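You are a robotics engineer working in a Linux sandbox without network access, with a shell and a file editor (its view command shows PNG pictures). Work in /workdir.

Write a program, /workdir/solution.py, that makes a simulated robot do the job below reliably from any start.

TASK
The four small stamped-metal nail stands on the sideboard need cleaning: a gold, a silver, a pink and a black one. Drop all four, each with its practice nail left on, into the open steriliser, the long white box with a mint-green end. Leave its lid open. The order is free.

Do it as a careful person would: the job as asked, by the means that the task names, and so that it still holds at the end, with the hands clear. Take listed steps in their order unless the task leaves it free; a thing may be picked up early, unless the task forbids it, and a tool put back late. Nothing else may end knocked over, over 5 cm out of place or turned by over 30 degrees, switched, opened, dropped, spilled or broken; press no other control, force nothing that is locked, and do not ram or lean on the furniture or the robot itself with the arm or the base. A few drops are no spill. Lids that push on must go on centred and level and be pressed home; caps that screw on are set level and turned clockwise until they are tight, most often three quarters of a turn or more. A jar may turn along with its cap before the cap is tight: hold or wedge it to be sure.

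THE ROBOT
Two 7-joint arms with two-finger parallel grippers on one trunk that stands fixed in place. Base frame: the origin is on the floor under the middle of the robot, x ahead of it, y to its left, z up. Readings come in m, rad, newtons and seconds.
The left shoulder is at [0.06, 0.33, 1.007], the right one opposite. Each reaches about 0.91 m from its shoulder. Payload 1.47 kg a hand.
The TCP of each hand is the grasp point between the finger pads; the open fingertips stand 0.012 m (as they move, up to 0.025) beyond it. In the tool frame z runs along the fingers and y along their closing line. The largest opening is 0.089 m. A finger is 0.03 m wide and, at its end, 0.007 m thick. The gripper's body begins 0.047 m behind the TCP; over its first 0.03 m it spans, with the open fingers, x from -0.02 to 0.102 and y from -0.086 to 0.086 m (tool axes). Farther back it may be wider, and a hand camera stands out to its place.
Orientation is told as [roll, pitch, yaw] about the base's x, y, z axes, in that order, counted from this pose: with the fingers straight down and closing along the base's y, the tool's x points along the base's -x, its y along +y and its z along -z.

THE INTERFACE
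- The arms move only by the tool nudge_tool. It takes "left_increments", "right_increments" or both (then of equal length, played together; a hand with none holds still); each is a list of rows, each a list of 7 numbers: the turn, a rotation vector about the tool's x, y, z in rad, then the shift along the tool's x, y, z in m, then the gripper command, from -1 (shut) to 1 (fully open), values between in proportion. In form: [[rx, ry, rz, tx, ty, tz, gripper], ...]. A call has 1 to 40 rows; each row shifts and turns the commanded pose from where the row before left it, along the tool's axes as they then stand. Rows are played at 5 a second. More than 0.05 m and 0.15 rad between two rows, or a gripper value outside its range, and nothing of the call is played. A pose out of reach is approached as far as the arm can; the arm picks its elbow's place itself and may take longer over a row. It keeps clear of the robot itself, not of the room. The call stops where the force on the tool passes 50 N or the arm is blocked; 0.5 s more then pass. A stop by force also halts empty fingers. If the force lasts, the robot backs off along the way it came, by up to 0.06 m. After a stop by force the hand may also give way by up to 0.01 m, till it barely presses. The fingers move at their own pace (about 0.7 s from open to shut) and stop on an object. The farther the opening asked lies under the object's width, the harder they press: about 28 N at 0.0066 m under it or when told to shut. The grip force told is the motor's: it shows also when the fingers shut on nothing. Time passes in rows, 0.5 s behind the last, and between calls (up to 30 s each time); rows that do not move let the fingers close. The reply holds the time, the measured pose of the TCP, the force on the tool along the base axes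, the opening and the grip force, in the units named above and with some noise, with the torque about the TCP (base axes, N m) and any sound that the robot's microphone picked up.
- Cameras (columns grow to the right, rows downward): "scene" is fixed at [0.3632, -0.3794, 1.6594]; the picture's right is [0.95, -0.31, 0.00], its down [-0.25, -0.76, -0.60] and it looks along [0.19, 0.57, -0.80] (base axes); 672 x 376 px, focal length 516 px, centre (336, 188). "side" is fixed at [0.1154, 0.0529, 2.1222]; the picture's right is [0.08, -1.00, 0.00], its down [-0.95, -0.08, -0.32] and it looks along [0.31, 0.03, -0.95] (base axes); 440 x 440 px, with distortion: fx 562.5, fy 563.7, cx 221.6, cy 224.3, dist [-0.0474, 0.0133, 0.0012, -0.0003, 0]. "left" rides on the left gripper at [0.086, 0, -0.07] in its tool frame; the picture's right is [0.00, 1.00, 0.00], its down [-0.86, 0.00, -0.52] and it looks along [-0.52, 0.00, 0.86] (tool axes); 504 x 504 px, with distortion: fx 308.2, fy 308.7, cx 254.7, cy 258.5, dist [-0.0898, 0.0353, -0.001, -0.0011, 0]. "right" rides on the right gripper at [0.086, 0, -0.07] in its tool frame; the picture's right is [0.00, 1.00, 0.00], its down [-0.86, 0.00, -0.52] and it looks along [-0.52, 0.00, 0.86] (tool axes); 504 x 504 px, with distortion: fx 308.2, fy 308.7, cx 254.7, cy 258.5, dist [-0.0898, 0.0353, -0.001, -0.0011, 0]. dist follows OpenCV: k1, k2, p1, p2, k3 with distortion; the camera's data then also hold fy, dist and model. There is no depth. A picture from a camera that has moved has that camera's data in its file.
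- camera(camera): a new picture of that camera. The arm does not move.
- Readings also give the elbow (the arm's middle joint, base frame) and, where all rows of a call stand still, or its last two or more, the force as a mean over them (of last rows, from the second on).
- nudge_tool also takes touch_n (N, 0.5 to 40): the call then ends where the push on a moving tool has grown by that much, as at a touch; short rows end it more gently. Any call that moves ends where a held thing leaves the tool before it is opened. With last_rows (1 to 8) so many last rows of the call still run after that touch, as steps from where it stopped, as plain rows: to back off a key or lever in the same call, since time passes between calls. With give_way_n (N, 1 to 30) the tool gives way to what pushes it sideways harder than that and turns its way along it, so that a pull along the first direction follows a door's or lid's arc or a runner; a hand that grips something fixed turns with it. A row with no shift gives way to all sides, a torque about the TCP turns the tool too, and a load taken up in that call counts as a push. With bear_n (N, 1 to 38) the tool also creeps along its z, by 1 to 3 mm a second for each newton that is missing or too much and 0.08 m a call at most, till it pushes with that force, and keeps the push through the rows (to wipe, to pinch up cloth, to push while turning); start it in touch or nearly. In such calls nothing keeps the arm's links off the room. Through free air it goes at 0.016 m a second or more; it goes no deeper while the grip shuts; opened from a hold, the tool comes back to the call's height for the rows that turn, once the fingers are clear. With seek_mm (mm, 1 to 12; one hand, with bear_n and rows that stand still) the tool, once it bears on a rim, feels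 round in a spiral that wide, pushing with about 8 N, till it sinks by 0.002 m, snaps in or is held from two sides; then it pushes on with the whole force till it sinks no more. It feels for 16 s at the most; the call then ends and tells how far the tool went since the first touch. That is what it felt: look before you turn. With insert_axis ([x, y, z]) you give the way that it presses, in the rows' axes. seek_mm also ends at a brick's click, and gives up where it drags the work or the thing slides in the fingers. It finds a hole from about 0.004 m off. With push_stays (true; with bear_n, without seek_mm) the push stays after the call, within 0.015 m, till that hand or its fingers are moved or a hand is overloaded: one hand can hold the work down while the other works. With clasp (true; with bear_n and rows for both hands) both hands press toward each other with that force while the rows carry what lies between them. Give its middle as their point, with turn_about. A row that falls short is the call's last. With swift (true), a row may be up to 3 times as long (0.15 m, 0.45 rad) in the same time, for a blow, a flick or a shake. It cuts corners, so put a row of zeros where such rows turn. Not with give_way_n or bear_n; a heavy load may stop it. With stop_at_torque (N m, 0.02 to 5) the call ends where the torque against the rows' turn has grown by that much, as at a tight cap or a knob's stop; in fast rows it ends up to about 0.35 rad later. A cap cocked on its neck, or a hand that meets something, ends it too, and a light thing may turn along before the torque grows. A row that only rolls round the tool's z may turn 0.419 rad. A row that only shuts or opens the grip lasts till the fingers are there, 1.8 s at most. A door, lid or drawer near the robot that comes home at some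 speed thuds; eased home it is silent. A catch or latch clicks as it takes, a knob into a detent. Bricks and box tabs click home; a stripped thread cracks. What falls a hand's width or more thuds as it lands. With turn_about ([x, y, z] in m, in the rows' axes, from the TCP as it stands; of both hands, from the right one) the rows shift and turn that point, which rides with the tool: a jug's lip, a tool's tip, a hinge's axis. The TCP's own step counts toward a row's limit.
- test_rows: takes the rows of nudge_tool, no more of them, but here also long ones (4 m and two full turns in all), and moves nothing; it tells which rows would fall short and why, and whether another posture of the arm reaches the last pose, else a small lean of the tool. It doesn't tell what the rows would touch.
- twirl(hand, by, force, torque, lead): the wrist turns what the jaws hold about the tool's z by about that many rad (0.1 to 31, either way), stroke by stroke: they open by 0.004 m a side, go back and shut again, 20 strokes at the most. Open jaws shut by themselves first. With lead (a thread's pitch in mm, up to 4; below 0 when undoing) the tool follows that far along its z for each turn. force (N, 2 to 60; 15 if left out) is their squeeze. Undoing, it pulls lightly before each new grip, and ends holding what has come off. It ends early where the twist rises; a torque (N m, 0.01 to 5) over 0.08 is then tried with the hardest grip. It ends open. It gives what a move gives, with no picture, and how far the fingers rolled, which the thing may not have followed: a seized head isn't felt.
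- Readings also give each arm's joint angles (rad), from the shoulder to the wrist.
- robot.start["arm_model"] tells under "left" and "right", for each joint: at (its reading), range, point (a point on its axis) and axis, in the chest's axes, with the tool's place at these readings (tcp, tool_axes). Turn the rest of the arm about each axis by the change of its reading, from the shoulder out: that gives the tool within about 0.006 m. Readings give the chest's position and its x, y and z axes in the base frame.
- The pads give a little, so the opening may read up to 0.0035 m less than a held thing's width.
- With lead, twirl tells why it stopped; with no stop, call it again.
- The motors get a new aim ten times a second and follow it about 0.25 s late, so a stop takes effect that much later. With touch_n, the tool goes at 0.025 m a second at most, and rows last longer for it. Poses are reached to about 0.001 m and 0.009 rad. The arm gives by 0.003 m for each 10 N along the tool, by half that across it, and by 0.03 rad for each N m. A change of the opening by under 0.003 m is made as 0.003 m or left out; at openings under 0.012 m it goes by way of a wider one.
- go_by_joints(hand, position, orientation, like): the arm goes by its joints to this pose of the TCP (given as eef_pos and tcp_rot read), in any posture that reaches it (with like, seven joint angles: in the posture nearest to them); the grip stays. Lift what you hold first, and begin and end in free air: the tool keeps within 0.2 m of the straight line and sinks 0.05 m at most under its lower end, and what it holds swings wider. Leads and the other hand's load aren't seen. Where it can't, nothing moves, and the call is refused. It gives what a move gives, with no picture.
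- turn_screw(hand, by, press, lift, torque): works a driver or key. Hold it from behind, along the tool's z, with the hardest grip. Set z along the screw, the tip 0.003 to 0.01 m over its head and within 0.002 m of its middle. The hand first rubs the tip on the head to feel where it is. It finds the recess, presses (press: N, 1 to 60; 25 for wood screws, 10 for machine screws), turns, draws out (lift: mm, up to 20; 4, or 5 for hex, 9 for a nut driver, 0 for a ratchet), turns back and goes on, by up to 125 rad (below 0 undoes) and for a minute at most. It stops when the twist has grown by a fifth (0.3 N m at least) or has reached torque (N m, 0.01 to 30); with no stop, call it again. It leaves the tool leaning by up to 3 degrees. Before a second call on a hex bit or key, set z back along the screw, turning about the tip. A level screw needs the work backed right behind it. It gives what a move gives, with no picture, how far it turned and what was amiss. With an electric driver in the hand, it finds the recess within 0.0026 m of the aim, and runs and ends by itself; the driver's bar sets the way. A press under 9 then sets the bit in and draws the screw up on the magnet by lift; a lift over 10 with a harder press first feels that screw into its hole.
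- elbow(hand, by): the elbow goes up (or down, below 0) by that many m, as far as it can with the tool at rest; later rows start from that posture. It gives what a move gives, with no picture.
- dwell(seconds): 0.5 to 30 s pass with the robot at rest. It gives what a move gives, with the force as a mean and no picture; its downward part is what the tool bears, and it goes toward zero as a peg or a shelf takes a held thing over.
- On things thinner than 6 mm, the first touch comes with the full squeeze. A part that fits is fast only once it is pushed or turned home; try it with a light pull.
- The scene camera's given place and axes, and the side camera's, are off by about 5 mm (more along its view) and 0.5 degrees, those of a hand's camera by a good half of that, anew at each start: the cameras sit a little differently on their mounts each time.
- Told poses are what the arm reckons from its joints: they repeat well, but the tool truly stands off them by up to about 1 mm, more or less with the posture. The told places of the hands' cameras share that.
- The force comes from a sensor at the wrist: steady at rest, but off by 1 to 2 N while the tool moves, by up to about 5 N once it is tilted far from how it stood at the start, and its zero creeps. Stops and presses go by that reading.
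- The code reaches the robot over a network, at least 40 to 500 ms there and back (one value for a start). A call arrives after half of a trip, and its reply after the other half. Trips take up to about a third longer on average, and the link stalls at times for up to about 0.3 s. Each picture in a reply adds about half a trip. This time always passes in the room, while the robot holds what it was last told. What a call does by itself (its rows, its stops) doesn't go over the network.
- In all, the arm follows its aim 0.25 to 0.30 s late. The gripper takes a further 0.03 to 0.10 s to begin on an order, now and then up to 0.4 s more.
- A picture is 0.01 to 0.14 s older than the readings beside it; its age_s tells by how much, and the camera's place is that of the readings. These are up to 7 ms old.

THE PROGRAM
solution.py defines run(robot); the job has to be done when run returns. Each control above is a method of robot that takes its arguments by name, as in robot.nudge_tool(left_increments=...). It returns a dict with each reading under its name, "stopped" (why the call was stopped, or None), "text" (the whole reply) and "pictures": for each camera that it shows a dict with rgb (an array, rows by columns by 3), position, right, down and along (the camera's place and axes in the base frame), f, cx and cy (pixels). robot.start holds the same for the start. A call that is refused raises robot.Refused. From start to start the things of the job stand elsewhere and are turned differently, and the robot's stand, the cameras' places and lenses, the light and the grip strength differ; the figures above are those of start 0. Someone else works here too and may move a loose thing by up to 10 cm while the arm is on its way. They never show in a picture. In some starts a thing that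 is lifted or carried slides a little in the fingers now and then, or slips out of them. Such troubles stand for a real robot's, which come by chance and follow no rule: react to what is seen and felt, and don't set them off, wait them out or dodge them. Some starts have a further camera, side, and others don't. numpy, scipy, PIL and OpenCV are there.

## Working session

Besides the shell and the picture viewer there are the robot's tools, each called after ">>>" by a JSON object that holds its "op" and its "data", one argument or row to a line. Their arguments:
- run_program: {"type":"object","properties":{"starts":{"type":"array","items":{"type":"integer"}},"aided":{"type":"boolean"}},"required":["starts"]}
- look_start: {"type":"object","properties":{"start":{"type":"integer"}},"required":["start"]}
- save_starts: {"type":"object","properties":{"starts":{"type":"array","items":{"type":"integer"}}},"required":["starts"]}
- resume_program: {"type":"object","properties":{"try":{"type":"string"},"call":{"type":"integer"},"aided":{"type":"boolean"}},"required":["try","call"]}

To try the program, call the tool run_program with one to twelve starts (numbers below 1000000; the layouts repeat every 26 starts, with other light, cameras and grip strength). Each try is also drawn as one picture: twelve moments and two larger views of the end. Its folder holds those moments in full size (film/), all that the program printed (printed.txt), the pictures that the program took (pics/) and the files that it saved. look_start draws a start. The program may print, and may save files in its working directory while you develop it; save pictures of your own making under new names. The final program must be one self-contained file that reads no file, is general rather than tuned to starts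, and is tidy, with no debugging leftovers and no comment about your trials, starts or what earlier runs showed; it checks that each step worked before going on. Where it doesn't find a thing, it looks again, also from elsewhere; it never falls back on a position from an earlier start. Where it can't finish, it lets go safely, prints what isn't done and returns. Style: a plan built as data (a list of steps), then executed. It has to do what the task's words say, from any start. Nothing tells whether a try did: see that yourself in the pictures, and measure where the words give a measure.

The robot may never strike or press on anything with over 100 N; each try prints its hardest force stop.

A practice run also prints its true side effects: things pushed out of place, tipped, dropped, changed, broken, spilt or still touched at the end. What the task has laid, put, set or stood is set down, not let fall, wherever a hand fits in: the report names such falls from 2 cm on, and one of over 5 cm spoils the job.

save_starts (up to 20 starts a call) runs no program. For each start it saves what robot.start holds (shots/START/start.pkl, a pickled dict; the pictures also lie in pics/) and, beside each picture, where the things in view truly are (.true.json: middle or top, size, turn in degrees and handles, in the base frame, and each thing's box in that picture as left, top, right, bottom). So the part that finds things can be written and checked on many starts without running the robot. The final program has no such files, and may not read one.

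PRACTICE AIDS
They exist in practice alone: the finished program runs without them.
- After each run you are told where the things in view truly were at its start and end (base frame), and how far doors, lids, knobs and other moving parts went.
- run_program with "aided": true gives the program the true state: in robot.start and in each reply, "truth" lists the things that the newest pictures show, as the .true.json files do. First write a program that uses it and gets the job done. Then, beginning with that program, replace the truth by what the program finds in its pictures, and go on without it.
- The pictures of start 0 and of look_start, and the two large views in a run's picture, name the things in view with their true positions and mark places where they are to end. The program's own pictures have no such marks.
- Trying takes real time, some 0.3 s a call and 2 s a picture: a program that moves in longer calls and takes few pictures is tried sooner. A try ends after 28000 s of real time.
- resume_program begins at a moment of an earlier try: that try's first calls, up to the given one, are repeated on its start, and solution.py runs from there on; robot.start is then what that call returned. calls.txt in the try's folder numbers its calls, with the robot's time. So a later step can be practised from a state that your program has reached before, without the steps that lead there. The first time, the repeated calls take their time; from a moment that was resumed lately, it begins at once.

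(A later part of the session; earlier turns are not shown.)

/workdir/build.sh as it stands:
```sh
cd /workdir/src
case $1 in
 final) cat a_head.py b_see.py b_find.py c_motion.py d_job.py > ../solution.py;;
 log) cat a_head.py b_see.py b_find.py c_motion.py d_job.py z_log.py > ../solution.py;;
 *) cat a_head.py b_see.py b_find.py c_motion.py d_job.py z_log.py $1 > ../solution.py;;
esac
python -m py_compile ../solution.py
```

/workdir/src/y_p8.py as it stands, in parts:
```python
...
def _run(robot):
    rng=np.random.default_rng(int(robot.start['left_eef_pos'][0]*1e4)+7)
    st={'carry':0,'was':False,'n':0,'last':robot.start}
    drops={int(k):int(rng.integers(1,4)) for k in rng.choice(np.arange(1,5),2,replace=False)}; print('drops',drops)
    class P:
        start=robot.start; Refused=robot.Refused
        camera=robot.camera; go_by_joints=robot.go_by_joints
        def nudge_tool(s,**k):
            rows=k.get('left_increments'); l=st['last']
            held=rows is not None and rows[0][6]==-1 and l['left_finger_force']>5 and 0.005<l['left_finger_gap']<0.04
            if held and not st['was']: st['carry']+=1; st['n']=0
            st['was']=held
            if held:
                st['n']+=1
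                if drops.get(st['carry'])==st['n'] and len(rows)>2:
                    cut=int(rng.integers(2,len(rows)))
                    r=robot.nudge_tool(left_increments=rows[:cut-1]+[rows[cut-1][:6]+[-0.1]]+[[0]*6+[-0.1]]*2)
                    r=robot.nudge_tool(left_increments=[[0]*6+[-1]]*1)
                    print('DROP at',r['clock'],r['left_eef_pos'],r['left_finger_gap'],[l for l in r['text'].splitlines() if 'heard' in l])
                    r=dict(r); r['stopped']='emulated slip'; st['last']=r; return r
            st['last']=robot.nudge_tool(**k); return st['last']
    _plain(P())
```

>>> {"op": "run_program", "data": {
  "starts": [15,13,17,9],
  "aided": true
}}

```text
start 15: the program ran to its end; ended at 272 s after 124 calls; force stops 0; side effects: none; picture: runs/022_start15/film.png
truly, at the start (base frame, m): gold nail stand middle [0.39, -0.03, 0.818], turned -90.0 degrees; tool steriliser middle [0.534, 0.127, 0.834], turned -78.0 degrees; silver nail stand middle [0.39, 0.16, 0.818], turned -90.0 degrees; black nail stand middle [0.39, 0.25, 0.818], turned -90.0 degrees; pink nail stand middle [0.38, 0.07, 0.818], turned 0.0 degrees; practice nail middle [0.39, -0.03, 0.836], turned -90.0 degrees; practice nail middle [0.39, 0.25, 0.836], turned -90.0 degrees; practice nail middle [0.38, 0.07, 0.836], turned 0.0 degrees; practice nail middle [0.39, 0.16, 0.836], turned -90.0 degrees; ash polish bottle middle [0.6, -0.098, 1.334], turned -86.0 degrees; plum polish bottle middle [0.6, 0.31, 1.334], turned -104.0 degrees; coral polish bottle middle [0.608, 0.242, 1.334], turned -95.0 degrees; disinfectant spray trigger middle [0.45, -0.319, 0.98], turned to -0.0 degrees (shut 0.0, open 20.0); cocoa polish bottle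 middle [0.616, -0.03, 1.334], turned -95.0 degrees; lemon polish bottle middle [0.608, 0.038, 1.334], turned -104.0 degrees; steriliser start button middle [0.535, 0.014, 0.868], slid to -0.0 (shut 0.0, open 0.002)
truly, at the end (base frame, m): gold nail stand middle [0.514, 0.177, 0.83], turned -81.0 degrees; tool steriliser middle [0.534, 0.127, 0.834], turned -78.0 degrees; silver nail stand middle [0.507, 0.211, 0.83], turned -90.0 degrees; black nail stand middle [0.526, 0.132, 0.83], turned -168.0 degrees; pink nail stand middle [0.533, 0.091, 0.83], turned 10.0 degrees; disinfectant spray trigger middle [0.45, -0.319, 0.98], turned to -0.0 degrees (shut 0.0, open 20.0); ash polish bottle middle [0.6, -0.098, 1.334], turned -86.0 degrees; steriliser start button middle [0.535, 0.014, 0.868], slid to -0.0 (shut 0.0, open 0.002); cocoa polish bottle middle [0.616, -0.03, 1.334], turned -95.0 degrees; lemon polish bottle middle [0.608, 0.038, 1.334], turned -104.0 degrees; sand polish bottle middle [0.608, -0.166, 1.334], turned -77.0 degrees; ash brush cap middle [0.6, -0.098, 1.349], turned -86.0 degrees; sky polish bottle middle [0.6, 0.106, 1.334], turned -77.0 degrees; cocoa brush cap middle [0.616, -0.03, 1.349], turned -95.0 degrees; practice nail middle [0.533, 0.091, 0.848], turned 10.0 degrees; lemon brush cap middle [0.608, 0.038, 1.349], turned -104.0 degrees
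truly, parts that move: disinfectant spray trigger turns from 0 (shut) to 20 (open) degrees: -0 at the start, -0 to -0 on the way, -0 at the end; steriliser start button slides from 0 (shut) to 2 (open) mm: -0 at the start, -0 to -0 on the way, -0 at the end; steriliser lid turns from 0 (shut) to 105 (open) degrees: 105 at the start, 105 to 105 on the way, 105 at the end; left sideboard door turns from 0 (shut) to 108 (open) degrees: 0 at the start, 0 to 0 on the way, 0 at the end
silver to [0.45 0.14 0.8 ] [-0.031 -0.079  0.8  ] d 0.009 pose [ 0.45  0.14  0.84  0.25  0.   -0.  ]
pink to [0.467 0.062 0.8  ] [ 0.049 -0.078  0.8  ] d 0.007 pose [ 0.47  0.06  0.84  0.29  0.   -0.  ]
gold to [ 0.483 -0.014  0.8  ] [ 0.127 -0.077  0.8  ] d 0.006 pose [ 0.48 -0.01  0.84  0.2   0.   -0.  ]
rearranged at 98.3
All four stands are in the steriliser, with their nails on.
max elbow y 0.392 cpu 18.9

start 13: the program ran to its end; ended at 254 s after 124 calls; force stops 0; side effects: none; picture: runs/022_start13/film.png
truly, at the start (base frame, m): gold nail stand middle [0.44, -0.03, 0.818], turned -90.0 degrees; tool steriliser middle [0.664, 0.139, 0.834], turned -46.0 degrees; silver nail stand middle [0.44, 0.16, 0.818], turned -90.0 degrees; black nail stand middle [0.44, 0.25, 0.818], turned -90.0 degrees; pink nail stand middle [0.43, 0.07, 0.818], turned 0.0 degrees; practice nail middle [0.44, 0.25, 0.836], turned -90.0 degrees; practice nail middle [0.44, -0.03, 0.836], turned -90.0 degrees; practice nail middle [0.44, 0.16, 0.836], turned -90.0 degrees; disinfectant spray trigger middle [0.5, -0.319, 0.98], turned to -0.0 degrees (shut 0.0, open 20.0); practice nail middle [0.43, 0.07, 0.836], turned 0.0 degrees; sand polish bottle middle [0.658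, -0.166, 1.334], turned -77.0 degrees; disinfectant spray middle [0.5, -0.35, 0.912], turned -90.0 degrees; steriliser lid middle [0.697, 0.21, 0.915], turned to 105.0 degrees (shut 0.0, open 105.0); steriliser start button middle [0.726, 0.045, 0.868], slid to -0.0 (shut 0.0, open 0.002)
truly, at the end (base frame, m): gold nail stand middle [0.592, 0.202, 0.83], turned -135.0 degrees; tool steriliser middle [0.664, 0.139, 0.834], turned -46.0 degrees; silver nail stand middle [0.625, 0.17, 0.83], turned -136.0 degrees; black nail stand middle [0.654, 0.139, 0.83], turned -136.0 degrees; pink nail stand middle [0.685, 0.108, 0.83], turned 45.0 degrees; disinfectant spray trigger middle [0.5, -0.319, 0.98], turned to -0.0 degrees (shut 0.0, open 20.0); sand polish bottle middle [0.658, -0.166, 1.334], turned -77.0 degrees; disinfectant spray middle [0.5, -0.35, 0.912], turned -90.0 degrees; practice nail middle [0.625, 0.17, 0.848], turned -136.0 degrees; practice nail middle [0.654, 0.139, 0.848], turned -136.0 degrees; practice nail middle [0.592, 0.202, 0.848], turned -135.0 degrees; sponge middle [0.47, -0.48, 0.816]; steriliser start button middle [0.726, 0.045, 0.868], slid to -0.0 (shut 0.0, open 0.002); practice nail middle [0.685, 0.108, 0.848], turned 45.0 degrees; steriliser lid middle [0.697, 0.21, 0.915], turned to 105.0 degrees (shut 0.0, open 105.0)
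truly, parts that move: disinfectant spray trigger turns from 0 (shut) to 20 (open) degrees: -0 at the start, -0 to -0 on the way, -0 at the end; steriliser lid turns from 0 (shut) to 105 (open) degrees: 105 at the start, 105 to 105 on the way, 105 at the end; steriliser start button slides from 0 (shut) to 2 (open) mm: -0 at the start, -0 to -0 on the way, -0 at the end; left sideboard door turns from 0 (shut) to 108 (open) degrees: 0 at the start, 0 to 0 on the way, 0 at the end; top sideboard drawer slides from 0 (shut) to 308 (open) mm: 0 at the start, 0 to 0 on the way, 0 at the end
silver to [0.494 0.201 0.8  ] [-0.166 -0.07   0.8  ] d 0.017 pose [0.49 0.2  0.84 2.5  0.   0.  ]
pink to [0.524 0.126 0.8  ] [-0.092 -0.101  0.8  ] d 0.031 pose [ 0.52  0.13  0.84  3.6  -0.    0.  ]
gold to [0.545 0.02  0.8  ] [-0.002 -0.161  0.8  ] d 0.091 pose [ 0.55  0.02  0.84  4.71 -0.   -0.  ]
rearranged at 101.7
All four stands are in the steriliser, with their nails on.
max elbow y 0.3971 cpu 19.2

start 17: the program ran to its end; ended at 246 s after 122 calls; force stops 0; side effects: none; picture: runs/022_start17/film.png
truly, at the start (base frame, m): gold nail stand middle [0.44, -0.08, 0.818], turned -90.0 degrees; tool steriliser middle [0.634, 0.056, 0.834], turned -81.0 degrees; silver nail stand middle [0.44, 0.11, 0.818], turned -90.0 degrees; black nail stand middle [0.44, 0.2, 0.818], turned -90.0 degrees; pink nail stand middle [0.43, 0.02, 0.818], turned 0.0 degrees; practice nail middle [0.44, -0.08, 0.836], turned -90.0 degrees; disinfectant spray trigger middle [0.5, -0.369, 0.98], turned to -0.0 degrees (shut 0.0, open 20.0); practice nail middle [0.43, 0.02, 0.836], turned 0.0 degrees; plum polish bottle middle [0.65, 0.26, 1.334], turned -104.0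 degrees; coral polish bottle middle [0.658, 0.192, 1.334], turned -95.0 degrees; plum brush cap middle [0.65, 0.26, 1.349], turned -104.0 degrees; practice nail middle [0.44, 0.2, 0.836], turned -90.0 degrees; coral brush cap middle [0.658, 0.192, 1.349], turned -95.0 degrees; steriliser start button middle [0.63, -0.057, 0.868], slid to -0.0 (shut 0.0, open 0.002); mint polish bottle middle [0.666, 0.124, 1.334], turned -86.0 degrees; practice nail middle [0.44, 0.11, 0.836], turned -90.0 degrees
truly, at the end (base frame, m): gold nail stand middle [0.61, 0.147, 0.83], turned -170.0 degrees; tool steriliser middle [0.634, 0.056, 0.834], turned -81.0 degrees; silver nail stand middle [0.632, 0.02, 0.83], turned -172.0 degrees; black nail stand middle [0.625, 0.062, 0.83], turned -171.0 degrees; pink nail stand middle [0.618, 0.105, 0.83], turned 9.0 degrees; disinfectant spray trigger middle [0.5, -0.369, 0.98], turned to -0.0 degrees (shut 0.0, open 20.0); lemon polish bottle middle [0.658, -0.012, 1.334], turned -104.0 degrees; cocoa polish bottle middle [0.666, -0.08, 1.334], turned -95.0 degrees; ash polish bottle middle [0.65, -0.148, 1.334], turned -86.0 degrees; steriliser start button middle [0.63, -0.057, 0.868], slid to -0.0 (shut 0.0, open 0.002); sky polish bottle middle [0.65, 0.056, 1.334], turned -77.0 degrees; lemon brush cap middle [0.658, -0.012, 1.349], turned -104.0 degrees; practice nail middle [0.632, 0.02, 0.848], turned -172.0 degrees; cocoa brush cap middle [0.666, -0.08, 1.349], turned -95.0 degrees; ash brush cap middle [0.65, -0.148, 1.349], turned -86.0 degrees; sky brush cap middle [0.65, 0.056, 1.349], turned -77.0 degrees
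truly, parts that move: disinfectant spray trigger turns from 0 (shut) to 20 (open) degrees: -0 at the start, -0 to -0 on the way, -0 at the end; steriliser start button slides from 0 (shut) to 2 (open) mm: -0 at the start, -0 to -0 on the way, -0 at the end; steriliser lid turns from 0 (shut) to 105 (open) degrees: 105 at the start, 105 to 105 on the way, 105 at the end; left sideboard door turns from 0 (shut) to 108 (open) degrees: 0 at the start, 0 to 0 on the way, 0 at the end; top sideboard drawer slides from 0 (shut) to 308 (open) mm: 0 at the start, 0 to 0 on the way, 0 at the end
silver to [0.525 0.173 0.8  ] [-0.137 -0.087  0.8  ] d 0.016 pose [0.52 0.17 0.84 2.73 0.   0.  ]
pink to [0.54  0.045 0.8  ] [-0.008 -0.093  0.8  ] d 0.022 pose [0.54 0.05 0.84 3.06 0.   0.  ]
gold to [ 0.557 -0.084  0.8  ] [ 0.122 -0.097  0.8  ] d 0.026 pose [ 0.56 -0.08  0.84  3.76 -0.    0.  ]
rearranged at 98.3
All four stands are in the steriliser, with their nails on.
max elbow y 0.345 cpu 18.6

start 9: the program ran to its end; ended at 284 s after 126 calls; force stops 0; side effects: none; picture: runs/022_start9/film.png
truly, at the start (base frame, m): gold nail stand middle [0.44, -0.03, 0.818], turned -90.0 degrees; tool steriliser middle [0.597, 0.077, 0.834], turned -103.0 degrees; silver nail stand middle [0.44, 0.16, 0.818], turned -90.0 degrees; black nail stand middle [0.44, 0.25, 0.818], turned -90.0 degrees; pink nail stand middle [0.43, 0.07, 0.818], turned 0.0 degrees; disinfectant spray trigger middle [0.5, -0.319, 0.98], turned to -0.0 degrees (shut 0.0, open 20.0); cocoa polish bottle middle [0.666, -0.03, 1.334], turned -95.0 degrees; practice nail middle [0.44, 0.25, 0.836], turned -90.0 degrees; practice nail middle [0.44, 0.16, 0.836], turned -90.0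 degrees; lemon polish bottle middle [0.658, 0.038, 1.334], turned -104.0 degrees; practice nail middle [0.44, -0.03, 0.836], turned -90.0 degrees; cocoa brush cap middle [0.666, -0.03, 1.349], turned -95.0 degrees; practice nail middle [0.43, 0.07, 0.836], turned 0.0 degrees; steriliser start button middle [0.551, -0.026, 0.868], slid to -0.0 (shut 0.0, open 0.002); disinfectant spray middle [0.5, -0.35, 0.912], turned -90.0 degrees; steriliser lid middle [0.674, 0.088, 0.915], turned to 105.0 degrees (shut 0.0, open 105.0)
truly, at the end (base frame, m): gold nail stand middle [0.608, 0.172, 0.83], turned -136.0 degrees; tool steriliser middle [0.597, 0.077, 0.834], turned -103.0 degrees; silver nail stand middle [0.599, 0.135, 0.83], turned 113.0 degrees; black nail stand middle [0.591, 0.085, 0.83], turned -179.0 degrees; pink nail stand middle [0.581, 0.043, 0.83], turned 177.0 degrees; steriliser start button middle [0.551, -0.026, 0.868], slid to -0.0 (shut 0.0, open 0.002); disinfectant spray trigger middle [0.5, -0.319, 0.98], turned to -0.0 degrees (shut 0.0, open 20.0); cocoa polish bottle middle [0.666, -0.03, 1.334], turned -95.0 degrees; practice nail middle [0.581, 0.043, 0.848], turned 177.0 degrees; lemon polish bottle middle [0.658, 0.038, 1.334], turned -104.0 degrees; practice nail middle [0.591, 0.085, 0.848], turned -179.0 degrees; cocoa brush cap middle [0.666, -0.03, 1.349], turned -95.0 degrees; disinfectant spray middle [0.5, -0.35, 0.912], turned -90.0 degrees; steriliser lid middle [0.674, 0.088, 0.915], turned to 105.0 degrees (shut 0.0, open 105.0); practice nail middle [0.599, 0.135, 0.848], turned 113.0 degrees; practice nail middle [0.608, 0.172, 0.848], turned -136.0 degrees
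truly, parts that move: disinfectant spray trigger turns from 0 (shut) to 20 (open) degrees: -0 at the start, -0 to -0 on the way, -0 at the end; steriliser start button slides from 0 (shut) to 2 (open) mm: -0 at the start, -0 to -0 on the way, -0 at the end; steriliser lid turns from 0 (shut) to 105 (open) degrees: 105 at the start, 105 to 105 on the way, 105 at the end; left sideboard door turns from 0 (shut) to 108 (open) degrees: 0 at the start, 0 to 0 on the way, 0 at the end; top sideboard drawer slides from 0 (shut) to 308 (open) mm: 0 at the start, 0 to 0 on the way, 0 at the end
silver to [0.531 0.157 0.8  ] [-0.068 -0.081  0.8  ] d 0.011 pose [0.53 0.16 0.84 2.96 0.   0.  ]
pink to [0.502 0.014 0.8  ] [ 0.078 -0.077  0.8  ] d 0.006 pose [0.5  0.01 0.84 2.93 0.   0.  ]
gold to [ 0.523 -0.077  0.8  ] [ 0.162 -0.036  0.8  ] d 0.009 pose [ 0.52 -0.08  0.84  4.38 -0.    0.  ]
rearranged at 102.2
All four stands are in the steriliser, with their nails on.
max elbow y 0.401 cpu 18.8
```

```bash
cd /workdir && sed -i 's/int(rng.integers(1,4))/int(rng.integers(2,5))/; s/\*1e4)+7)/*1e4)+int(robot.start["right_eef_pos"][1]*1e4)%97+11)/' src/y_p8.py && sh build.sh y_p8.py && echo ok
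```

```text
ok
```

>>> {"op": "run_program", "data": {
  "starts": [5,6,10,12,14,18],
  "aided": true
}}

```text
start 5: the program ran to its end; ended at 1143 s after 516 calls; force stops 0; side effects: none; picture: runs/023_start5/film.png
truly, at the start (base frame, m): gold nail stand middle [0.49, -0.03, 0.818], turned -90.0 degrees; tool steriliser middle [0.717, 0.089, 0.834], turned -81.0 degrees; silver nail stand middle [0.49, 0.16, 0.818], turned -90.0 degrees; black nail stand middle [0.49, 0.25, 0.818], turned -90.0 degrees; pink nail stand middle [0.48, 0.07, 0.818], turned 0.0 degrees; disinfectant spray trigger middle [0.55, -0.319, 0.98], turned to -0.0 degrees (shut 0.0, open 20.0); practice nail middle [0.49, -0.03, 0.836], turned -90.0 degrees; practice nail middle [0.48, 0.07, 0.836], turned 0.0 degrees; ash polish bottle middle [0.7, -0.098, 1.334], turned -86.0 degrees; practice nail middle [0.49, 0.25, 0.836], turned -90.0 degrees; practice nail middle [0.49, 0.16, 0.836], turned -90.0 degrees; disinfectant spray middle [0.55, -0.35, 0.912], turned -90.0 degrees; sand polish bottle middle [0.708, -0.166, 1.334], turned -77.0 degrees; cocoa polish bottle middle [0.716, -0.03, 1.334], turned -95.0 degrees; lemon polish bottle middle [0.708, 0.038, 1.334], turned -104.0 degrees; sky polish bottle middle [0.7, 0.106, 1.334], turned -77.0 degrees
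truly, at the end (base frame, m): gold nail stand middle [0.702, 0.136, 0.83], turned -170.0 degrees; tool steriliser middle [0.717, 0.089, 0.834], turned -81.0 degrees; silver nail stand middle [0.708, 0.094, 0.83], turned -170.0 degrees; black nail stand middle [0.716, 0.052, 0.83], turned -171.0 degrees; pink nail stand middle [0.576, 0.12, 0.811], turned 152.0 degrees; disinfectant spray trigger middle [0.55, -0.319, 0.98], turned to -0.0 degrees (shut 0.0, open 20.0); ash polish bottle middle [0.7, -0.098, 1.334], turned -86.0 degrees; cocoa polish bottle middle [0.716, -0.03, 1.334], turned -95.0 degrees; lemon polish bottle middle [0.708, 0.038, 1.334], turned -104.0 degrees; sand polish bottle middle [0.708, -0.166, 1.334], turned -77.0 degrees; sky polish bottle middle [0.7, 0.106, 1.334], turned -77.0 degrees; disinfectant spray middle [0.55, -0.35, 0.912], turned -90.0 degrees; cocoa brush cap middle [0.716, -0.03, 1.349], turned -95.0 degrees; steriliser start button middle [0.713, -0.024, 0.868], slid to -0.0 (shut 0.0, open 0.002); practice nail middle [0.584, 0.136, 0.805], turned 152.0 degrees; practice nail middle [0.716, 0.052, 0.848], turned -171.0 degrees
truly, parts that move: disinfectant spray trigger turns from 0 (shut) to 20 (open) degrees: -0 at the start, -0 to -0 on the way, -0 at the end; steriliser start button slides from 0 (shut) to 2 (open) mm: -0 at the start, -0 to -0 on the way, -0 at the end; steriliser lid turns from 0 (shut) to 105 (open) degrees: 105 at the start, 105 to 105 on the way, 105 at the end; left sideboard door turns from 0 (shut) to 108 (open) degrees: 0 at the start, 0 to 0 on the way, 0 at the end; top sideboard drawer slides from 0 (shut) to 308 (open) mm: 0 at the start, 0 to 0 on the way, 0 at the end
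drops {2: 2, 4: 3}
DROP at 81.8 [0.6213, 0.1019, 0.9288] 0.0 []
Trying again: the stand slipped out of the fingers.
DROP at 144.1 [0.6585, 0.117, 0.9295] 0.0 []
Trying again: the stand slipped out of the fingers.
Trying again: the stand slipped out of the fingers.
Trying again: the pink stand does not stay in one place.
Trying again: the pink stand does not stay in one place.
Trying again: the pink stand does not stay in one place.
The step put_in failed: the pink stand could not be put in.
Trying again: the pink stand was not found.
Trying again: the pink stand was not found.
Trying again: the pink stand was not found.
Trying again: the pink stand was not found.
Trying again: the pink stand was not found.
The step put_in failed: the pink stand could not be put in.
Not done: the pink stand was not seen in the steriliser with its nail on.
max elbow y 0.3902 cpu 187.0

start 6: the program ran to its end; ended at 196 s after 100 calls; force stops 0; side effects: none; picture: runs/023_start6/film.png
truly, at the start (base frame, m): gold nail stand middle [0.39, -0.08, 0.818], turned -90.0 degrees; tool steriliser middle [0.566, 0.04, 0.834], turned -114.0 degrees; silver nail stand middle [0.39, 0.11, 0.818], turned -90.0 degrees; black nail stand middle [0.39, 0.2, 0.818], turned -90.0 degrees; pink nail stand middle [0.38, 0.02, 0.818], turned 0.0 degrees; plum polish bottle middle [0.6, 0.26, 1.334], turned -104.0 degrees; disinfectant spray trigger middle [0.45, -0.369, 0.98], turned to -0.0 degrees (shut 0.0, open 20.0); practice nail middle [0.39, -0.08, 0.836], turned -90.0 degrees; steriliser start button middle [0.501, -0.053, 0.868], slid to -0.0 (shut 0.0, open 0.002); coral polish bottle middle [0.608, 0.192, 1.334], turned -95.0 degrees; ash polish bottle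 middle [0.6, -0.148, 1.334], turned -86.0 degrees; cocoa polish bottle middle [0.616, -0.08, 1.334], turned -95.0 degrees; practice nail middle [0.38, 0.02, 0.836], turned 0.0 degrees; practice nail middle [0.39, 0.2, 0.836], turned -90.0 degrees; lemon polish bottle middle [0.608, -0.012, 1.334], turned -104.0 degrees; ash brush cap middle [0.6, -0.148, 1.349], turned -86.0 degrees
truly, at the end (base frame, m): gold nail stand middle [0.597, 0.132, 0.83], turned -175.0 degrees; tool steriliser middle [0.566, 0.04, 0.834], turned -114.0 degrees; silver nail stand middle [0.563, 0.099, 0.83], turned -150.0 degrees; black nail stand middle [0.563, 0.049, 0.83], turned 177.0 degrees; pink nail stand middle [0.546, 0.009, 0.83], turned -9.0 degrees; disinfectant spray trigger middle [0.45, -0.369, 0.98], turned to -0.0 degrees (shut 0.0, open 20.0); steriliser start button middle [0.501, -0.053, 0.868], slid to -0.0 (shut 0.0, open 0.002); ash polish bottle middle [0.6, -0.148, 1.334], turned -86.0 degrees; practice nail middle [0.546, 0.009, 0.848], turned -9.0 degrees; lemon brush cap middle [0.608, -0.012, 1.349], turned -104.0 degrees; cocoa brush cap middle [0.616, -0.08, 1.349], turned -95.0 degrees; steriliser lid middle [0.644, 0.036, 0.915], turned to 105.0 degrees (shut 0.0, open 105.0); ash brush cap middle [0.6, -0.148, 1.349], turned -86.0 degrees; practice nail middle [0.563, 0.049, 0.848], turned 177.0 degrees; sky brush cap middle [0.6, 0.056, 1.349], turned -77.0 degrees; sand polish bottle middle [0.608, -0.216, 1.334], turned -77.0 degrees
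truly, parts that move: disinfectant spray trigger turns from 0 (shut) to 20 (open) degrees: -0 at the start, -0 to -0 on the way, -0 at the end; steriliser start button slides from 0 (shut) to 2 (open) mm: -0 at the start, -0 to -0 on the way, -0 at the end; steriliser lid turns from 0 (shut) to 105 (open) degrees: 105 at the start, 105 to 105 on the way, 105 at the end; left sideboard door turns from 0 (shut) to 108 (open) degrees: 0 at the start, 0 to 0 on the way, 0 at the end; top sideboard drawer slides from 0 (shut) to 308 (open) mm: 0 at the start, 0 to 0 on the way, 0 at the end
drops {4: 2, 2: 3}
DROP at 80.8 [0.5624, 0.0861, 0.9297] 0.0 []
Trying again: the stand slipped out of the fingers.
DROP at 150.0 [0.4226, -0.0271, 0.9299] 0.0 []
Trying again: the stand slipped out of the fingers.
All four stands are in the steriliser, with their nails on.
max elbow y 0.335 cpu 16.3

start 10: the program ran to its end; ended at 184 s after 100 calls; force stops 0; side effects: none; picture: runs/023_start10/film.png
truly, at the start (base frame, m): gold nail stand middle [0.44, 0.02, 0.818], turned -90.0 degrees; tool steriliser middle [0.672, 0.169, 0.834], turned -91.0 degrees; silver nail stand middle [0.44, 0.21, 0.818], turned -90.0 degrees; black nail stand middle [0.44, 0.3, 0.818], turned -90.0 degrees; pink nail stand middle [0.43, 0.12, 0.818], turned 0.0 degrees; practice nail middle [0.44, 0.02, 0.836], turned -90.0 degrees; ash polish bottle middle [0.65, -0.048, 1.334], turned -86.0 degrees; disinfectant spray trigger middle [0.5, -0.269, 0.98], turned to -0.0 degrees (shut 0.0, open 20.0); cocoa polish bottle middle [0.666, 0.02, 1.334], turned -95.0 degrees; practice nail middle [0.43, 0.12, 0.836], turned 0.0 degrees; lemon polish bottle middle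 [0.658, 0.088, 1.334], turned -104.0 degrees; sand polish bottle middle [0.658, -0.116, 1.334], turned -77.0 degrees; steriliser start button middle [0.647, 0.059, 0.868], slid to -0.0 (shut 0.0, open 0.002); ash brush cap middle [0.65, -0.048, 1.349], turned -86.0 degrees; cocoa brush cap middle [0.666, 0.02, 1.349], turned -95.0 degrees; sky polish bottle middle [0.65, 0.156, 1.334], turned -77.0 degrees
truly, at the end (base frame, m): gold nail stand middle [0.664, 0.264, 0.83], turned -161.0 degrees; tool steriliser middle [0.672, 0.169, 0.834], turned -91.0 degrees; silver nail stand middle [0.663, 0.22, 0.83], turned -165.0 degrees; black nail stand middle [0.662, 0.176, 0.83], turned -169.0 degrees; pink nail stand middle [0.663, 0.135, 0.83], turned 8.0 degrees; disinfectant spray trigger middle [0.5, -0.269, 0.98], turned to -0.0 degrees (shut 0.0, open 20.0); ash polish bottle middle [0.65, -0.048, 1.334], turned -86.0 degrees; sand polish bottle middle [0.658, -0.116, 1.334], turned -77.0 degrees; cocoa polish bottle middle [0.666, 0.02, 1.334], turned -95.0 degrees; ash brush cap middle [0.65, -0.048, 1.349], turned -86.0 degrees; lemon polish bottle middle [0.658, 0.088, 1.334], turned -104.0 degrees; sand brush cap middle [0.658, -0.116, 1.349], turned -77.0 degrees; disinfectant spray middle [0.5, -0.3, 0.912], turned -90.0 degrees; cocoa brush cap middle [0.666, 0.02, 1.349], turned -95.0 degrees; steriliser start button middle [0.647, 0.059, 0.868], slid to -0.0 (shut 0.0, open 0.002); lemon brush cap middle [0.658, 0.088, 1.349], turned -104.0 degrees
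truly, parts that move: disinfectant spray trigger turns from 0 (shut) to 20 (open) degrees: -0 at the start, -0 to -0 on the way, -0 at the end; steriliser start button slides from 0 (shut) to 2 (open) mm: -0 at the start, -0 to -0 on the way, -0 at the end; top sideboard drawer slides from 0 (shut) to 308 (open) mm: 0 at the start, 0 to 0 on the way, 0 at the end; steriliser lid turns from 0 (shut) to 105 (open) degrees: 105 at the start, 105 to 105 on the way, 105 at the end; left sideboard door turns from 0 (shut) to 108 (open) degrees: 0 at the start, 0 to 0 on the way, 0 at the end
drops {3: 4, 1: 4}
DROP at 46.9 [0.6614, 0.1763, 0.9247] 0.0 []
Trying again: the stand slipped out of the fingers.
DROP at 127.0 [0.6611, 0.1333, 0.9219] 0.0 []
Trying again: the stand slipped out of the fingers.
All four stands are in the steriliser, with their nails on.
max elbow y 0.331 cpu 11.7

start 12: the program ran to its end; ended at 198 s after 96 calls; force stops 0; side effects: none; picture: runs/023_start12/film.png
truly, at the start (base frame, m): gold nail stand middle [0.44, -0.08, 0.818], turned -90.0 degrees; tool steriliser middle [0.63, 0.096, 0.834], turned -110.0 degrees; silver nail stand middle [0.44, 0.11, 0.818], turned -90.0 degrees; black nail stand middle [0.44, 0.2, 0.818], turned -90.0 degrees; pink nail stand middle [0.43, 0.02, 0.818], turned 0.0 degrees; practice nail middle [0.44, 0.2, 0.836], turned -90.0 degrees; disinfectant spray trigger middle [0.5, -0.369, 0.98], turned to -0.0 degrees (shut 0.0, open 20.0); practice nail middle [0.44, -0.08, 0.836], turned -90.0 degrees; practice nail middle [0.44, 0.11, 0.836], turned -90.0 degrees; practice nail middle [0.43, 0.02, 0.836], turned 0.0 degrees; steriliser start button middle [0.571, 0.0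, 0.868], slid to -0.0 (shut 0.0, open 0.002); steriliser lid middle [0.708, 0.098, 0.915], turned to 105.0 degrees (shut 0.0, open 105.0); disinfectant spray middle [0.5, -0.4, 0.912], turned -90.0 degrees
truly, at the end (base frame, m): gold nail stand middle [0.653, 0.151, 0.83], turned -171.0 degrees; tool steriliser middle [0.63, 0.096, 0.834], turned -110.0 degrees; silver nail stand middle [0.61, 0.065, 0.83], turned 180.0 degrees; black nail stand middle [0.631, 0.11, 0.83], turned -177.0 degrees; pink nail stand middle [0.654, 0.19, 0.83], turned 12.0 degrees; disinfectant spray trigger middle [0.5, -0.369, 0.98], turned to -0.0 degrees (shut 0.0, open 20.0); steriliser start button middle [0.571, 0.0, 0.868], slid to -0.0 (shut 0.0, open 0.002); practice nail middle [0.61, 0.065, 0.848], turned 180.0 degrees; disinfectant spray middle [0.5, -0.4, 0.912], turned -90.0 degrees; practice nail middle [0.631, 0.11, 0.848], turned -177.0 degrees; steriliser lid middle [0.708, 0.098, 0.915], turned to 105.0 degrees (shut 0.0, open 105.0); practice nail middle [0.653, 0.151, 0.848], turned -171.0 degrees; tool steriliser cord middle [0.697, -0.163, 0.822]; sponge middle [0.47, -0.53, 0.816]; practice nail middle [0.654, 0.19, 0.848], turned 12.0 degrees
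truly, parts that move: disinfectant spray trigger turns from 0 (shut) to 20 (open) degrees: -0 at the start, -0 to -0 on the way, -0 at the end; steriliser start button slides from 0 (shut) to 2 (open) mm: -0 at the start, -0 to -0 on the way, -0 at the end; steriliser lid turns from 0 (shut) to 105 (open) degrees: 105 at the start, 105 to 105 on the way, 105 at the end; left sideboard door turns from 0 (shut) to 108 (open) degrees: 0 at the start, 0 to 0 on the way, 0 at the end; top sideboard drawer slides from 0 (shut) to 308 (open) mm: 0 at the start, 0 to 0 on the way, 0 at the end
drops {1: 4, 3: 4}
DROP at 51.0 [0.623, 0.1043, 0.9227] 0.0 []
Trying again: the stand slipped out of the fingers.
DROP at 134.2 [0.6523, 0.189, 0.9237] 0.0 []
Trying again: the stand slipped out of the fingers.
All four stands are in the steriliser, with their nails on.
max elbow y 0.3251 cpu 17.0

start 14: the program ran to its end; ended at 185 s after 99 calls; force stops 0; side effects: none; picture: runs/023_start14/film.png
truly, at the start (base frame, m): gold nail stand middle [0.49, -0.08, 0.818], turned -90.0 degrees; tool steriliser middle [0.696, 0.084, 0.834], turned -65.0 degrees; silver nail stand middle [0.49, 0.11, 0.818], turned -90.0 degrees; black nail stand middle [0.49, 0.2, 0.818], turned -90.0 degrees; pink nail stand middle [0.48, 0.02, 0.818], turned 0.0 degrees; practice nail middle [0.49, -0.08, 0.836], turned -90.0 degrees; practice nail middle [0.48, 0.02, 0.836], turned 0.0 degrees; plum polish bottle middle [0.7, 0.26, 1.334], turned -104.0 degrees; practice nail middle [0.49, 0.2, 0.836], turned -90.0 degrees; practice nail middle [0.49, 0.11, 0.836], turned -90.0 degrees; plum brush cap middle [0.7, 0.26, 1.349], turned -104.0 degrees; coral polish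 bottle middle [0.708, 0.192, 1.334], turned -95.0 degrees; disinfectant spray trigger middle [0.55, -0.369, 0.98], turned to -0.0 degrees (shut 0.0, open 20.0); coral brush cap middle [0.708, 0.192, 1.349], turned -95.0 degrees; mint polish bottle middle [0.716, 0.124, 1.334], turned -86.0 degrees; steriliser lid middle [0.75, 0.14, 0.915], turned to 105.0 degrees (shut 0.0, open 105.0)
truly, at the end (base frame, m): gold nail stand middle [0.652, 0.161, 0.83], turned -154.0 degrees; tool steriliser middle [0.696, 0.084, 0.834], turned -65.0 degrees; silver nail stand middle [0.684, 0.088, 0.83], turned -155.0 degrees; black nail stand middle [0.703, 0.049, 0.83], turned -156.0 degrees; pink nail stand middle [0.67, 0.125, 0.83], turned 21.0 degrees; disinfectant spray trigger middle [0.55, -0.369, 0.98], turned to -0.0 degrees (shut 0.0, open 20.0); lemon polish bottle middle [0.708, -0.012, 1.334], turned -104.0 degrees; ash polish bottle middle [0.7, -0.148, 1.334], turned -86.0 degrees; cocoa polish bottle middle [0.716, -0.08, 1.334], turned -95.0 degrees; sky polish bottle middle [0.7, 0.056, 1.334], turned -77.0 degrees; lemon brush cap middle [0.708, -0.012, 1.349], turned -104.0 degrees; ash brush cap middle [0.7, -0.148, 1.349], turned -86.0 degrees; cocoa brush cap middle [0.716, -0.08, 1.349], turned -95.0 degrees; sky brush cap middle [0.7, 0.056, 1.349], turned -77.0 degrees; disinfectant spray middle [0.55, -0.4, 0.912], turned -90.0 degrees; sand polish bottle middle [0.708, -0.216, 1.334], turned -77.0 degrees
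truly, parts that move: disinfectant spray trigger turns from 0 (shut) to 20 (open) degrees: -0 at the start, -0 to -0 on the way, -0 at the end; steriliser lid turns from 0 (shut) to 105 (open) degrees: 105 at the start, 105 to 105 on the way, 105 at the end; steriliser start button slides from 0 (shut) to 2 (open) mm: -0 at the start, -0 to -0 on the way, -0 at the end; left sideboard door turns from 0 (shut) to 108 (open) degrees: 0 at the start, 0 to 0 on the way, 0 at the end; top sideboard drawer slides from 0 (shut) to 308 (open) mm: 0 at the start, 0 to 0 on the way, 0 at the end
drops {3: 4, 4: 2}
DROP at 112.9 [0.6662, 0.1249, 0.9224] 0.0 []
Trying again: the stand slipped out of the fingers.
DROP at 138.5 [0.539, -0.0145, 0.9302] 0.0 []
Trying again: the stand slipped out of the fingers.
All four stands are in the steriliser, with their nails on.
max elbow y 0.316 cpu 14.8

start 18: the program ran to its end; ended at 331 s after 195 calls; force stops 0; side effects: none; picture: runs/023_start18/film.png
truly, at the start (base frame, m): gold nail stand middle [0.44, -0.03, 0.818], turned -90.0 degrees; tool steriliser middle [0.649, 0.002, 0.834], turned 7.0 degrees; silver nail stand middle [0.44, 0.16, 0.818], turned -90.0 degrees; black nail stand middle [0.44, 0.25, 0.818], turned -90.0 degrees; pink nail stand middle [0.43, 0.07, 0.818], turned 0.0 degrees; practice nail middle [0.44, -0.03, 0.836], turned -90.0 degrees; disinfectant spray trigger middle [0.5, -0.319, 0.98], turned to -0.0 degrees (shut 0.0, open 20.0); practice nail middle [0.44, 0.25, 0.836], turned -90.0 degrees; practice nail middle [0.43, 0.07, 0.836], turned 0.0 degrees; steriliser lid middle [0.612, 0.071, 0.915], turned to 105.0 degrees (shut 0.0, open 105.0); practice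 nail middle [0.44, 0.16, 0.836], turned -90.0 degrees; disinfectant spray middle [0.5, -0.35, 0.912], turned -90.0 degrees; sand polish bottle middle [0.658, -0.166, 1.334], turned -77.0 degrees; tool steriliser plug middle [0.788, -0.2, 0.92], turned -90.0 degrees
truly, at the end (base frame, m): gold nail stand middle [0.556, -0.017, 0.83], turned -82.0 degrees; tool steriliser middle [0.649, 0.002, 0.834], turned 7.0 degrees; silver nail stand middle [0.643, -0.006, 0.83], turned -83.0 degrees; black nail stand middle [0.691, 0.001, 0.83], turned -80.0 degrees; pink nail stand middle [0.6, -0.013, 0.83], turned 97.0 degrees; disinfectant spray trigger middle [0.5, -0.319, 0.98], turned to -0.0 degrees (shut 0.0, open 20.0); practice nail middle [0.556, -0.017, 0.848], turned -82.0 degrees; steriliser lid middle [0.612, 0.071, 0.915], turned to 105.0 degrees (shut 0.0, open 105.0); practice nail middle [0.6, -0.013, 0.848], turned 97.0 degrees; sand polish bottle middle [0.658, -0.166, 1.334], turned -77.0 degrees; disinfectant spray middle [0.5, -0.35, 0.912], turned -90.0 degrees; practice nail middle [0.643, -0.006, 0.848], turned -83.0 degrees; practice nail middle [0.691, 0.001, 0.848], turned -80.0 degrees; sponge middle [0.47, -0.48, 0.816]; steriliser start button middle [0.761, -0.005, 0.868], slid to -0.0 (shut 0.0, open 0.002)
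truly, parts that move: disinfectant spray trigger turns from 0 (shut) to 20 (open) degrees: -0 at the start, -0 to -0 on the way, -0 at the end; steriliser lid turns from 0 (shut) to 105 (open) degrees: 105 at the start, 105 to 105 on the way, 105 at the end; steriliser start button slides from 0 (shut) to 2 (open) mm: -0 at the start, -0 to -0 on the way, -0 at the end; left sideboard door turns from 0 (shut) to 108 (open) degrees: 0 at the start, 0 to 0 on the way, 0 at the end; top sideboard drawer slides from 0 (shut) to 308 (open) mm: 0 at the start, 0 to 0 on the way, 0 at the end
drops {3: 3, 1: 2}
DROP at 38.4 [0.4079, 0.2477, 0.9306] 0.0 []
Trying again: the stand slipped out of the fingers.
DROP at 115.9 [0.3996, -0.0098, 0.931] 0.0 []
Trying again: the stand slipped out of the fingers.
Trying again: the stand slipped out of the fingers.
Trying again: the pink stand does not stay in one place.
Trying again: the pink stand does not stay in one place.
Trying again: the pink stand does not stay in one place.
All four stands are in the steriliser, with their nails on.
max elbow y 0.3451 cpu 37.8
```

```bash
cd /workdir && export OMP_NUM_THREADS=1 && awk '/^144\./{p=1} /^2[6-9][0-9]\./{p=0} p' runs/023_start5/log.txt | sed 's/F\[.*gap/gap/; s/elb.*q \[[^]]*\]//; s/\(gold\|black\|silver\)\[[^]]*\]a[-0-9]*s[0-9.]*//g' | grep -v '^look' | cut -c1-150 | head -60; echo;  awk '/^115\./{p=1} /^19[0-9]\./{p=0} p' runs/023_start18/log.txt | sed 's/F\[.*gap/gap/; s/elb.*q \[[^]]*\]//; s/\(gold\|black\|silver\)\[[^]]*\]a[-0-9]*s[0-9.]*//g' | grep -v '^look'| cut -c1-150 | head -50
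```

```text
144.1 [0.6585, 0.117, 0.9295] [0.002, 0.003, 0.171] gap 0.0 15.8 j7 -2.557   []
145.7 [0.6585, 0.117, 0.9295] [0.002, 0.003, 0.171] gap 0.0 15.7 j7 -2.557   []
147.6 [0.6585, 0.117, 0.9295] [0.002, 0.003, 0.171] gap 0.0158 0.1 j7 -2.557   []
   box [  0.715    0.0865 -80.1979]  clutter 0
151.9 [0.3994, -0.0486, 0.9293] [0.004, -0.005, 0.895] gap 0.0158 0.0 j7 -1.354   []
154.5 [0.3997, -0.0489, 1.1203] [-0.005, -0.298, 0.904] gap 0.0158 0.2 j7 -1.222   []
   box [  0.715    0.0845 -80.1979]  pink[0.5752 0.1082 0.8163]a230s1.61LYING clutter 0
159.0 [0.3994, -0.049, 0.9297] [0.002, 0.0, 0.904] gap 0.05 0.1 j7 -1.347   []
161.7 [0.5733, 0.1049, 0.9302] [-0.002, 0.0, 0.864] gap 0.05 0.0 j7 -1.834   []
   box None  clutter 0
   box None  clutter 0
167.9 [0.4006, -0.0508, 0.9302] [0.005, 0.002, 0.9] gap 0.05 0.1 j7 -1.358   []
170.5 [0.3984, -0.049, 1.1197] [-0.007, -0.3, 0.899] gap 0.05 0.0 j7 -1.229   []
   box [  0.715    0.0845 -80.1979]  clutter 0
174.7 [0.3987, -0.0488, 0.9299] [-0.002, -0.005, 0.904] gap 0.05 0.1 j7 -1.346   []
178.1 [0.7104, 0.1133, 0.9287] [-0.005, -0.005, 0.173] gap 0.05 0.0 j7 -2.588   []
   box [  0.716    0.0865 -80.427 ]   clutter 0
181.1 [0.7198, 0.0535, 0.9304] [-0.068, -0.108, 0.171] gap 0.05 0.0 j7 -2.51   []
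   box [  0.7161   0.0867 -80.8648]   clutter 0
184.9 [0.6999, 0.1738, 0.9297] [-0.004, -0.004, 0.206] gap 0.05 0.1 j7 -2.628   []
   box [  0.7161   0.0867 -80.8648]   clutter 0
189.3 [0.43, -0.0014, 0.9309] [0.005, 0.003, 0.3] gap 0.05 0.1 j7 -2.065   []
191.9 [0.43, 0.0005, 1.1198] [-0.003, -0.297, 0.304] gap 0.05 0.1 j7 -1.963   []
   box [  0.7136   0.0857 -79.9481]  pink[0.5753 0.1083 0.8163]a227s1.48LYING clutter 0
196.3 [0.431, 0.001, 0.9295] [0.002, -0.002, 0.307] gap 0.05 0.0 j7 -2.063   []
198.8 [0.5727, 0.1048, 0.9299] [-0.003, -0.001, 0.824] gap 0.05 0.0 j7 -1.864   []
   box None pink[0.5742 0.1082 0.8163]a230s1.41LYING clutter 0
202.6 [0.5716, 0.1051, 0.8849] [0.002, 0.002, 0.867] gap 0.05 0.0 j7 -1.813   []
   box None  clutter 0
205.8 [0.5713, 0.1056, 0.93] [0.002, 0.002, 0.867] gap 0.05 0.0 j7 -1.82   []
   box None pink[0.5738 0.1088 0.8163]a229s1.34LYING clutter 0
209.8 [0.5716, 0.1054, 0.8853] [-0.003, -0.002, 0.845] gap 0.05 0.0 j7 -1.833   []
   box None pink[0.5742 0.1082 0.8163]a230s1.59LYING clutter 0
213.0 [0.5714, 0.1054, 0.8731] [0.002, 0.002, 0.866] gap 0.05 0.2 j7 -1.812   []
216.2 [0.5716, 0.1056, 0.8288] [0.002, 0.002, 0.874] gap 0.05 0.0 j7 -1.791   []
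218.4 [0.5716, 0.1055, 0.8292] [0.002, 0.002, 0.874] gap 0.0317 21.9 j7 -1.791   []
220.6 [0.5713, 0.1055, 0.9186] [0.002, 0.002, 0.874] gap 0.0 16.3 j7 -1.808  stopped in row 7 (left hand): the held thing left the tool; the commanded
222.1 [0.5713, 0.1055, 0.9187] [0.002, 0.002, 0.874] gap 0.0 16.6 j7 -1.808   []
224.1 [0.5713, 0.1055, 0.9187] [0.002, 0.002, 0.874] gap 0.0158 0.1 j7 -1.808   []
225.8 [0.5714, 0.1055, 0.9304] [0.002, 0.0, 0.874] gap 0.0158 0.1 j7 -1.81   []
   box None  clutter 0
230.4 [0.3996, -0.0501, 0.9296] [0.0, -0.002, 0.903] gap 0.0158 0.0 j7 -1.344   []
233.0 [0.4001, -0.0494, 1.1198] [0.0, -0.295, 0.899] gap 0.0158 0.0 j7 -1.225   []
   box [  0.7151   0.0847 -80.2918]  clutter 0
237.1 [0.4009, -0.0494, 0.93] [0.004, -0.005, 0.895] gap 0.0158 0.1 j7 -1.349   []
240.4 [0.7094, 0.1149, 0.9295] [-0.012, -0.007, 0.175] gap 0.0158 0.1 j7 -2.564   []
   box [  0.7166   0.0862 -80.521 ]   clutter 0
243.3 [0.7203, 0.0544, 0.9308] [-0.068, -0.112, 0.164] gap 0.0158 0.0 j7 -2.491   []
   box [  0.7161   0.0863 -80.9679]   clutter 0
247.2 [0.6995, 0.1723, 0.9299] [-0.005, -0.002, 0.215] gap 0.0158 0.1 j7 -2.604   []
   box [  0.7161   0.0863 -80.9679]   clutter 0
251.4 [0.4296, 0.0003, 0.9292] [0.004, -0.002, 0.298] gap 0.0158 0.0 j7 -2.061   []
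254.0 [0.4308, -0.0002, 1.1204] [0.002, -0.295, 0.304] gap 0.0158 0.1 j7 -1.962   []
   box [  0.7131   0.0858 -79.822 ]  pink[0.5668 0.1096 0.8   ]a280s1.19 clutter 0
258.4 [0.4303, 0.0003, 0.9292] [-0.002, -0.008, 0.302] gap 0.04 0.0 j7 -2.058   []

115.9 [0.3996, -0.0098, 0.931] [-0.002, 0.002, 1.655] gap 0.0 15.0 j7 -0.675   []
117.1 [0.3996, -0.0098, 0.931] [-0.002, 0.002, 1.655] gap 0.0 15.6 j7 -0.675   []
118.8 [0.3998, -0.0099, 0.9311] [-0.002, 0.002, 1.655] gap 0.0161 0.1 j7 -0.675   []
   box None   clutter 0
120.9 [0.3998, 0.0033, 0.9295] [-0.002, 0.002, 1.655] gap 0.024 0.0 j7 -0.705   []
   box None   clutter 0
123.5 [0.3992, 0.0021, 0.8849] [0.002, 0.0, 1.661] gap 0.024 0.1 j7 -0.668   []
   box None   clutter 0
125.6 [0.3991, 0.0027, 0.8735] [0.0, 0.0, 1.663] gap 0.024 0.1 j7 -0.661   []
128.0 [0.3988, 0.004, 0.8391] [0.0, 0.0, 1.653] gap 0.024 0.0 j7 -0.644   []
129.7 [0.3989, 0.0038, 0.8393] [0.0, 0.0, 1.653] gap 0.0112 21.1 j7 -0.644   []
131.8 [0.3985, 0.004, 0.9296] [0.0, 0.0, 1.654] gap 0.0117 21.2 j7 -0.707   []
134.4 [0.5006, -0.0922, 0.9298] [-0.002, -0.002, 1.698] gap 0.0117 20.8 j7 -0.562   []
136.9 [0.6312, -0.0922, 0.9308] [-0.08, 0.073, 1.693] gap 0.0117 20.6 j7 -0.712   []
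   box [ 6.4940e-01 -1.6000e-03  7.5103e+00]  clutter 0
139.8 [0.6428, -0.0107, 0.9299] [-0.002, 0.003, 1.695] gap 0.0117 20.4 j7 -0.824   []
   box [6.4940e-01 3.0000e-04 7.0841e+00]  pink[0.4304 0.0676 0.8   ]a170s1.49 clutter 0
142.5 [0.6425, -0.007, 0.9209] [0.007, 0.002, 1.695] gap 0.0117 21.1 j7 -0.827   []
146.6 [0.6432, -0.0077, 0.8636] [-0.004, 0.003, 1.695] gap 0.0117 21.2 j7 -0.812  stopped in row 17 (left hand): the force on the tool changed by as m
147.8 [0.6429, -0.0079, 0.8637] [-0.004, -0.005, 1.695] gap 0.0117 21.0 j7 -0.808  stopped in row 3 (left hand): the force on the tool changed by as m
149.4 [0.6417, -0.0079, 0.864] [-0.004, -0.005, 1.695] gap 0.0216 0.0 j7 -0.806   []
151.1 [0.6421, -0.008, 0.9296] [0.002, -0.005, 1.694] gap 0.0216 0.0 j7 -0.826   []
152.5 [0.6206, -0.0033, 0.9305] [0.002, -0.003, 1.694] gap 0.0216 0.2 j7 -0.806   []
   box [6.4940e-01 8.0000e-04 7.0841e+00]   pink[0.4316 0.0672 0.8   ]a0s1.72 clutter 0
156.0 [0.4498, -0.0042, 0.9296] [-0.003, 0.005, 1.695] gap 0.0396 0.0 j7 -0.675   []
159.9 [0.4313, 0.0676, 0.9298] [0.0, -0.004, 0.004] gap 0.0396 0.0 j7 -2.525   []
   box [6.4940e-01 8.0000e-04 7.0841e+00]  pink[0.4288 0.07   0.8   ]a0s1.82 clutter 0
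162.4 [0.4293, 0.0701, 0.8848] [0.002, 0.005, -0.002] gap 0.0396 0.1 j7 -2.508   []
   box None  pink[0.4276 0.0692 0.8   ]a0s1.75 clutter 0
164.6 [0.4274, 0.0692, 0.8739] [0.001, -0.004, 0.0] gap 0.0396 0.1 j7 -2.492   []
167.1 [0.4269, 0.0691, 0.839] [0.002, 0.005, 0.0] gap 0.0396 0.1 j7 -2.461   []
169.0 [0.4269, 0.069, 0.8391] [0.002, 0.005, 0.0] gap 0.0112 20.7 j7 -2.461   []
171.0 [0.4275, 0.069, 0.9303] [0.002, 0.005, 0.0] gap 0.0112 20.6 j7 -2.532   []
173.1 [0.4575, 0.0029, 0.9307] [0.0, 0.005, 0.705] gap 0.0 17.3 j7 -1.681  stopped in row 7 (left hand): the held thing left the tool; the commanded p
174.4 [0.4573, 0.0025, 0.9309] [-0.002, 0.004, 0.704] gap 0.0 17.6 j7 -1.681   []
176.1 [0.4573, 0.0025, 0.9309] [-0.002, 0.004, 0.704] gap 0.0161 0.0 j7 -1.681   []
   box [6.4940e-01 8.0000e-04 7.0841e+00] pink[0.4452 0.0236 0.8   ]a30s1.92   clutter 0
178.9 [0.4451, 0.0235, 0.9299] [0.0, 0.002, 1.052] gap 0.04 0.1 j7 -1.377   []
   box [6.4940e-01 8.0000e-04 7.0841e+00] pink[0.4456 0.0236 0.8   ]a35s1.87  clutter 0
181.8 [0.4458, 0.0242, 0.9296] [0.0, 0.002, 0.606] gap 0.04 0.0 j7 -1.82   []
   box [6.4940e-01 8.0000e-04 7.0841e+00] pink[0.4452 0.024  0.8   ]a30s1.91  clutter 0
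184.9 [0.4454, 0.0232, 0.9302] [0.0, 0.002, 1.049] gap 0.04 0.0 j7 -1.379   []
   box [6.4940e-01 8.0000e-04 7.0841e+00] pink[0.4456 0.0232 0.8   ]a35s1.89  clutter 0
187.7 [0.4451, 0.0237, 0.9302] [0.005, -0.004, 0.607] gap 0.04 0.1 j7 -1.813   []
   box [6.4940e-01 8.0000e-04 7.0841e+00] pink[0.4452 0.024  0.8   ]a30s1.85  clutter 0
```

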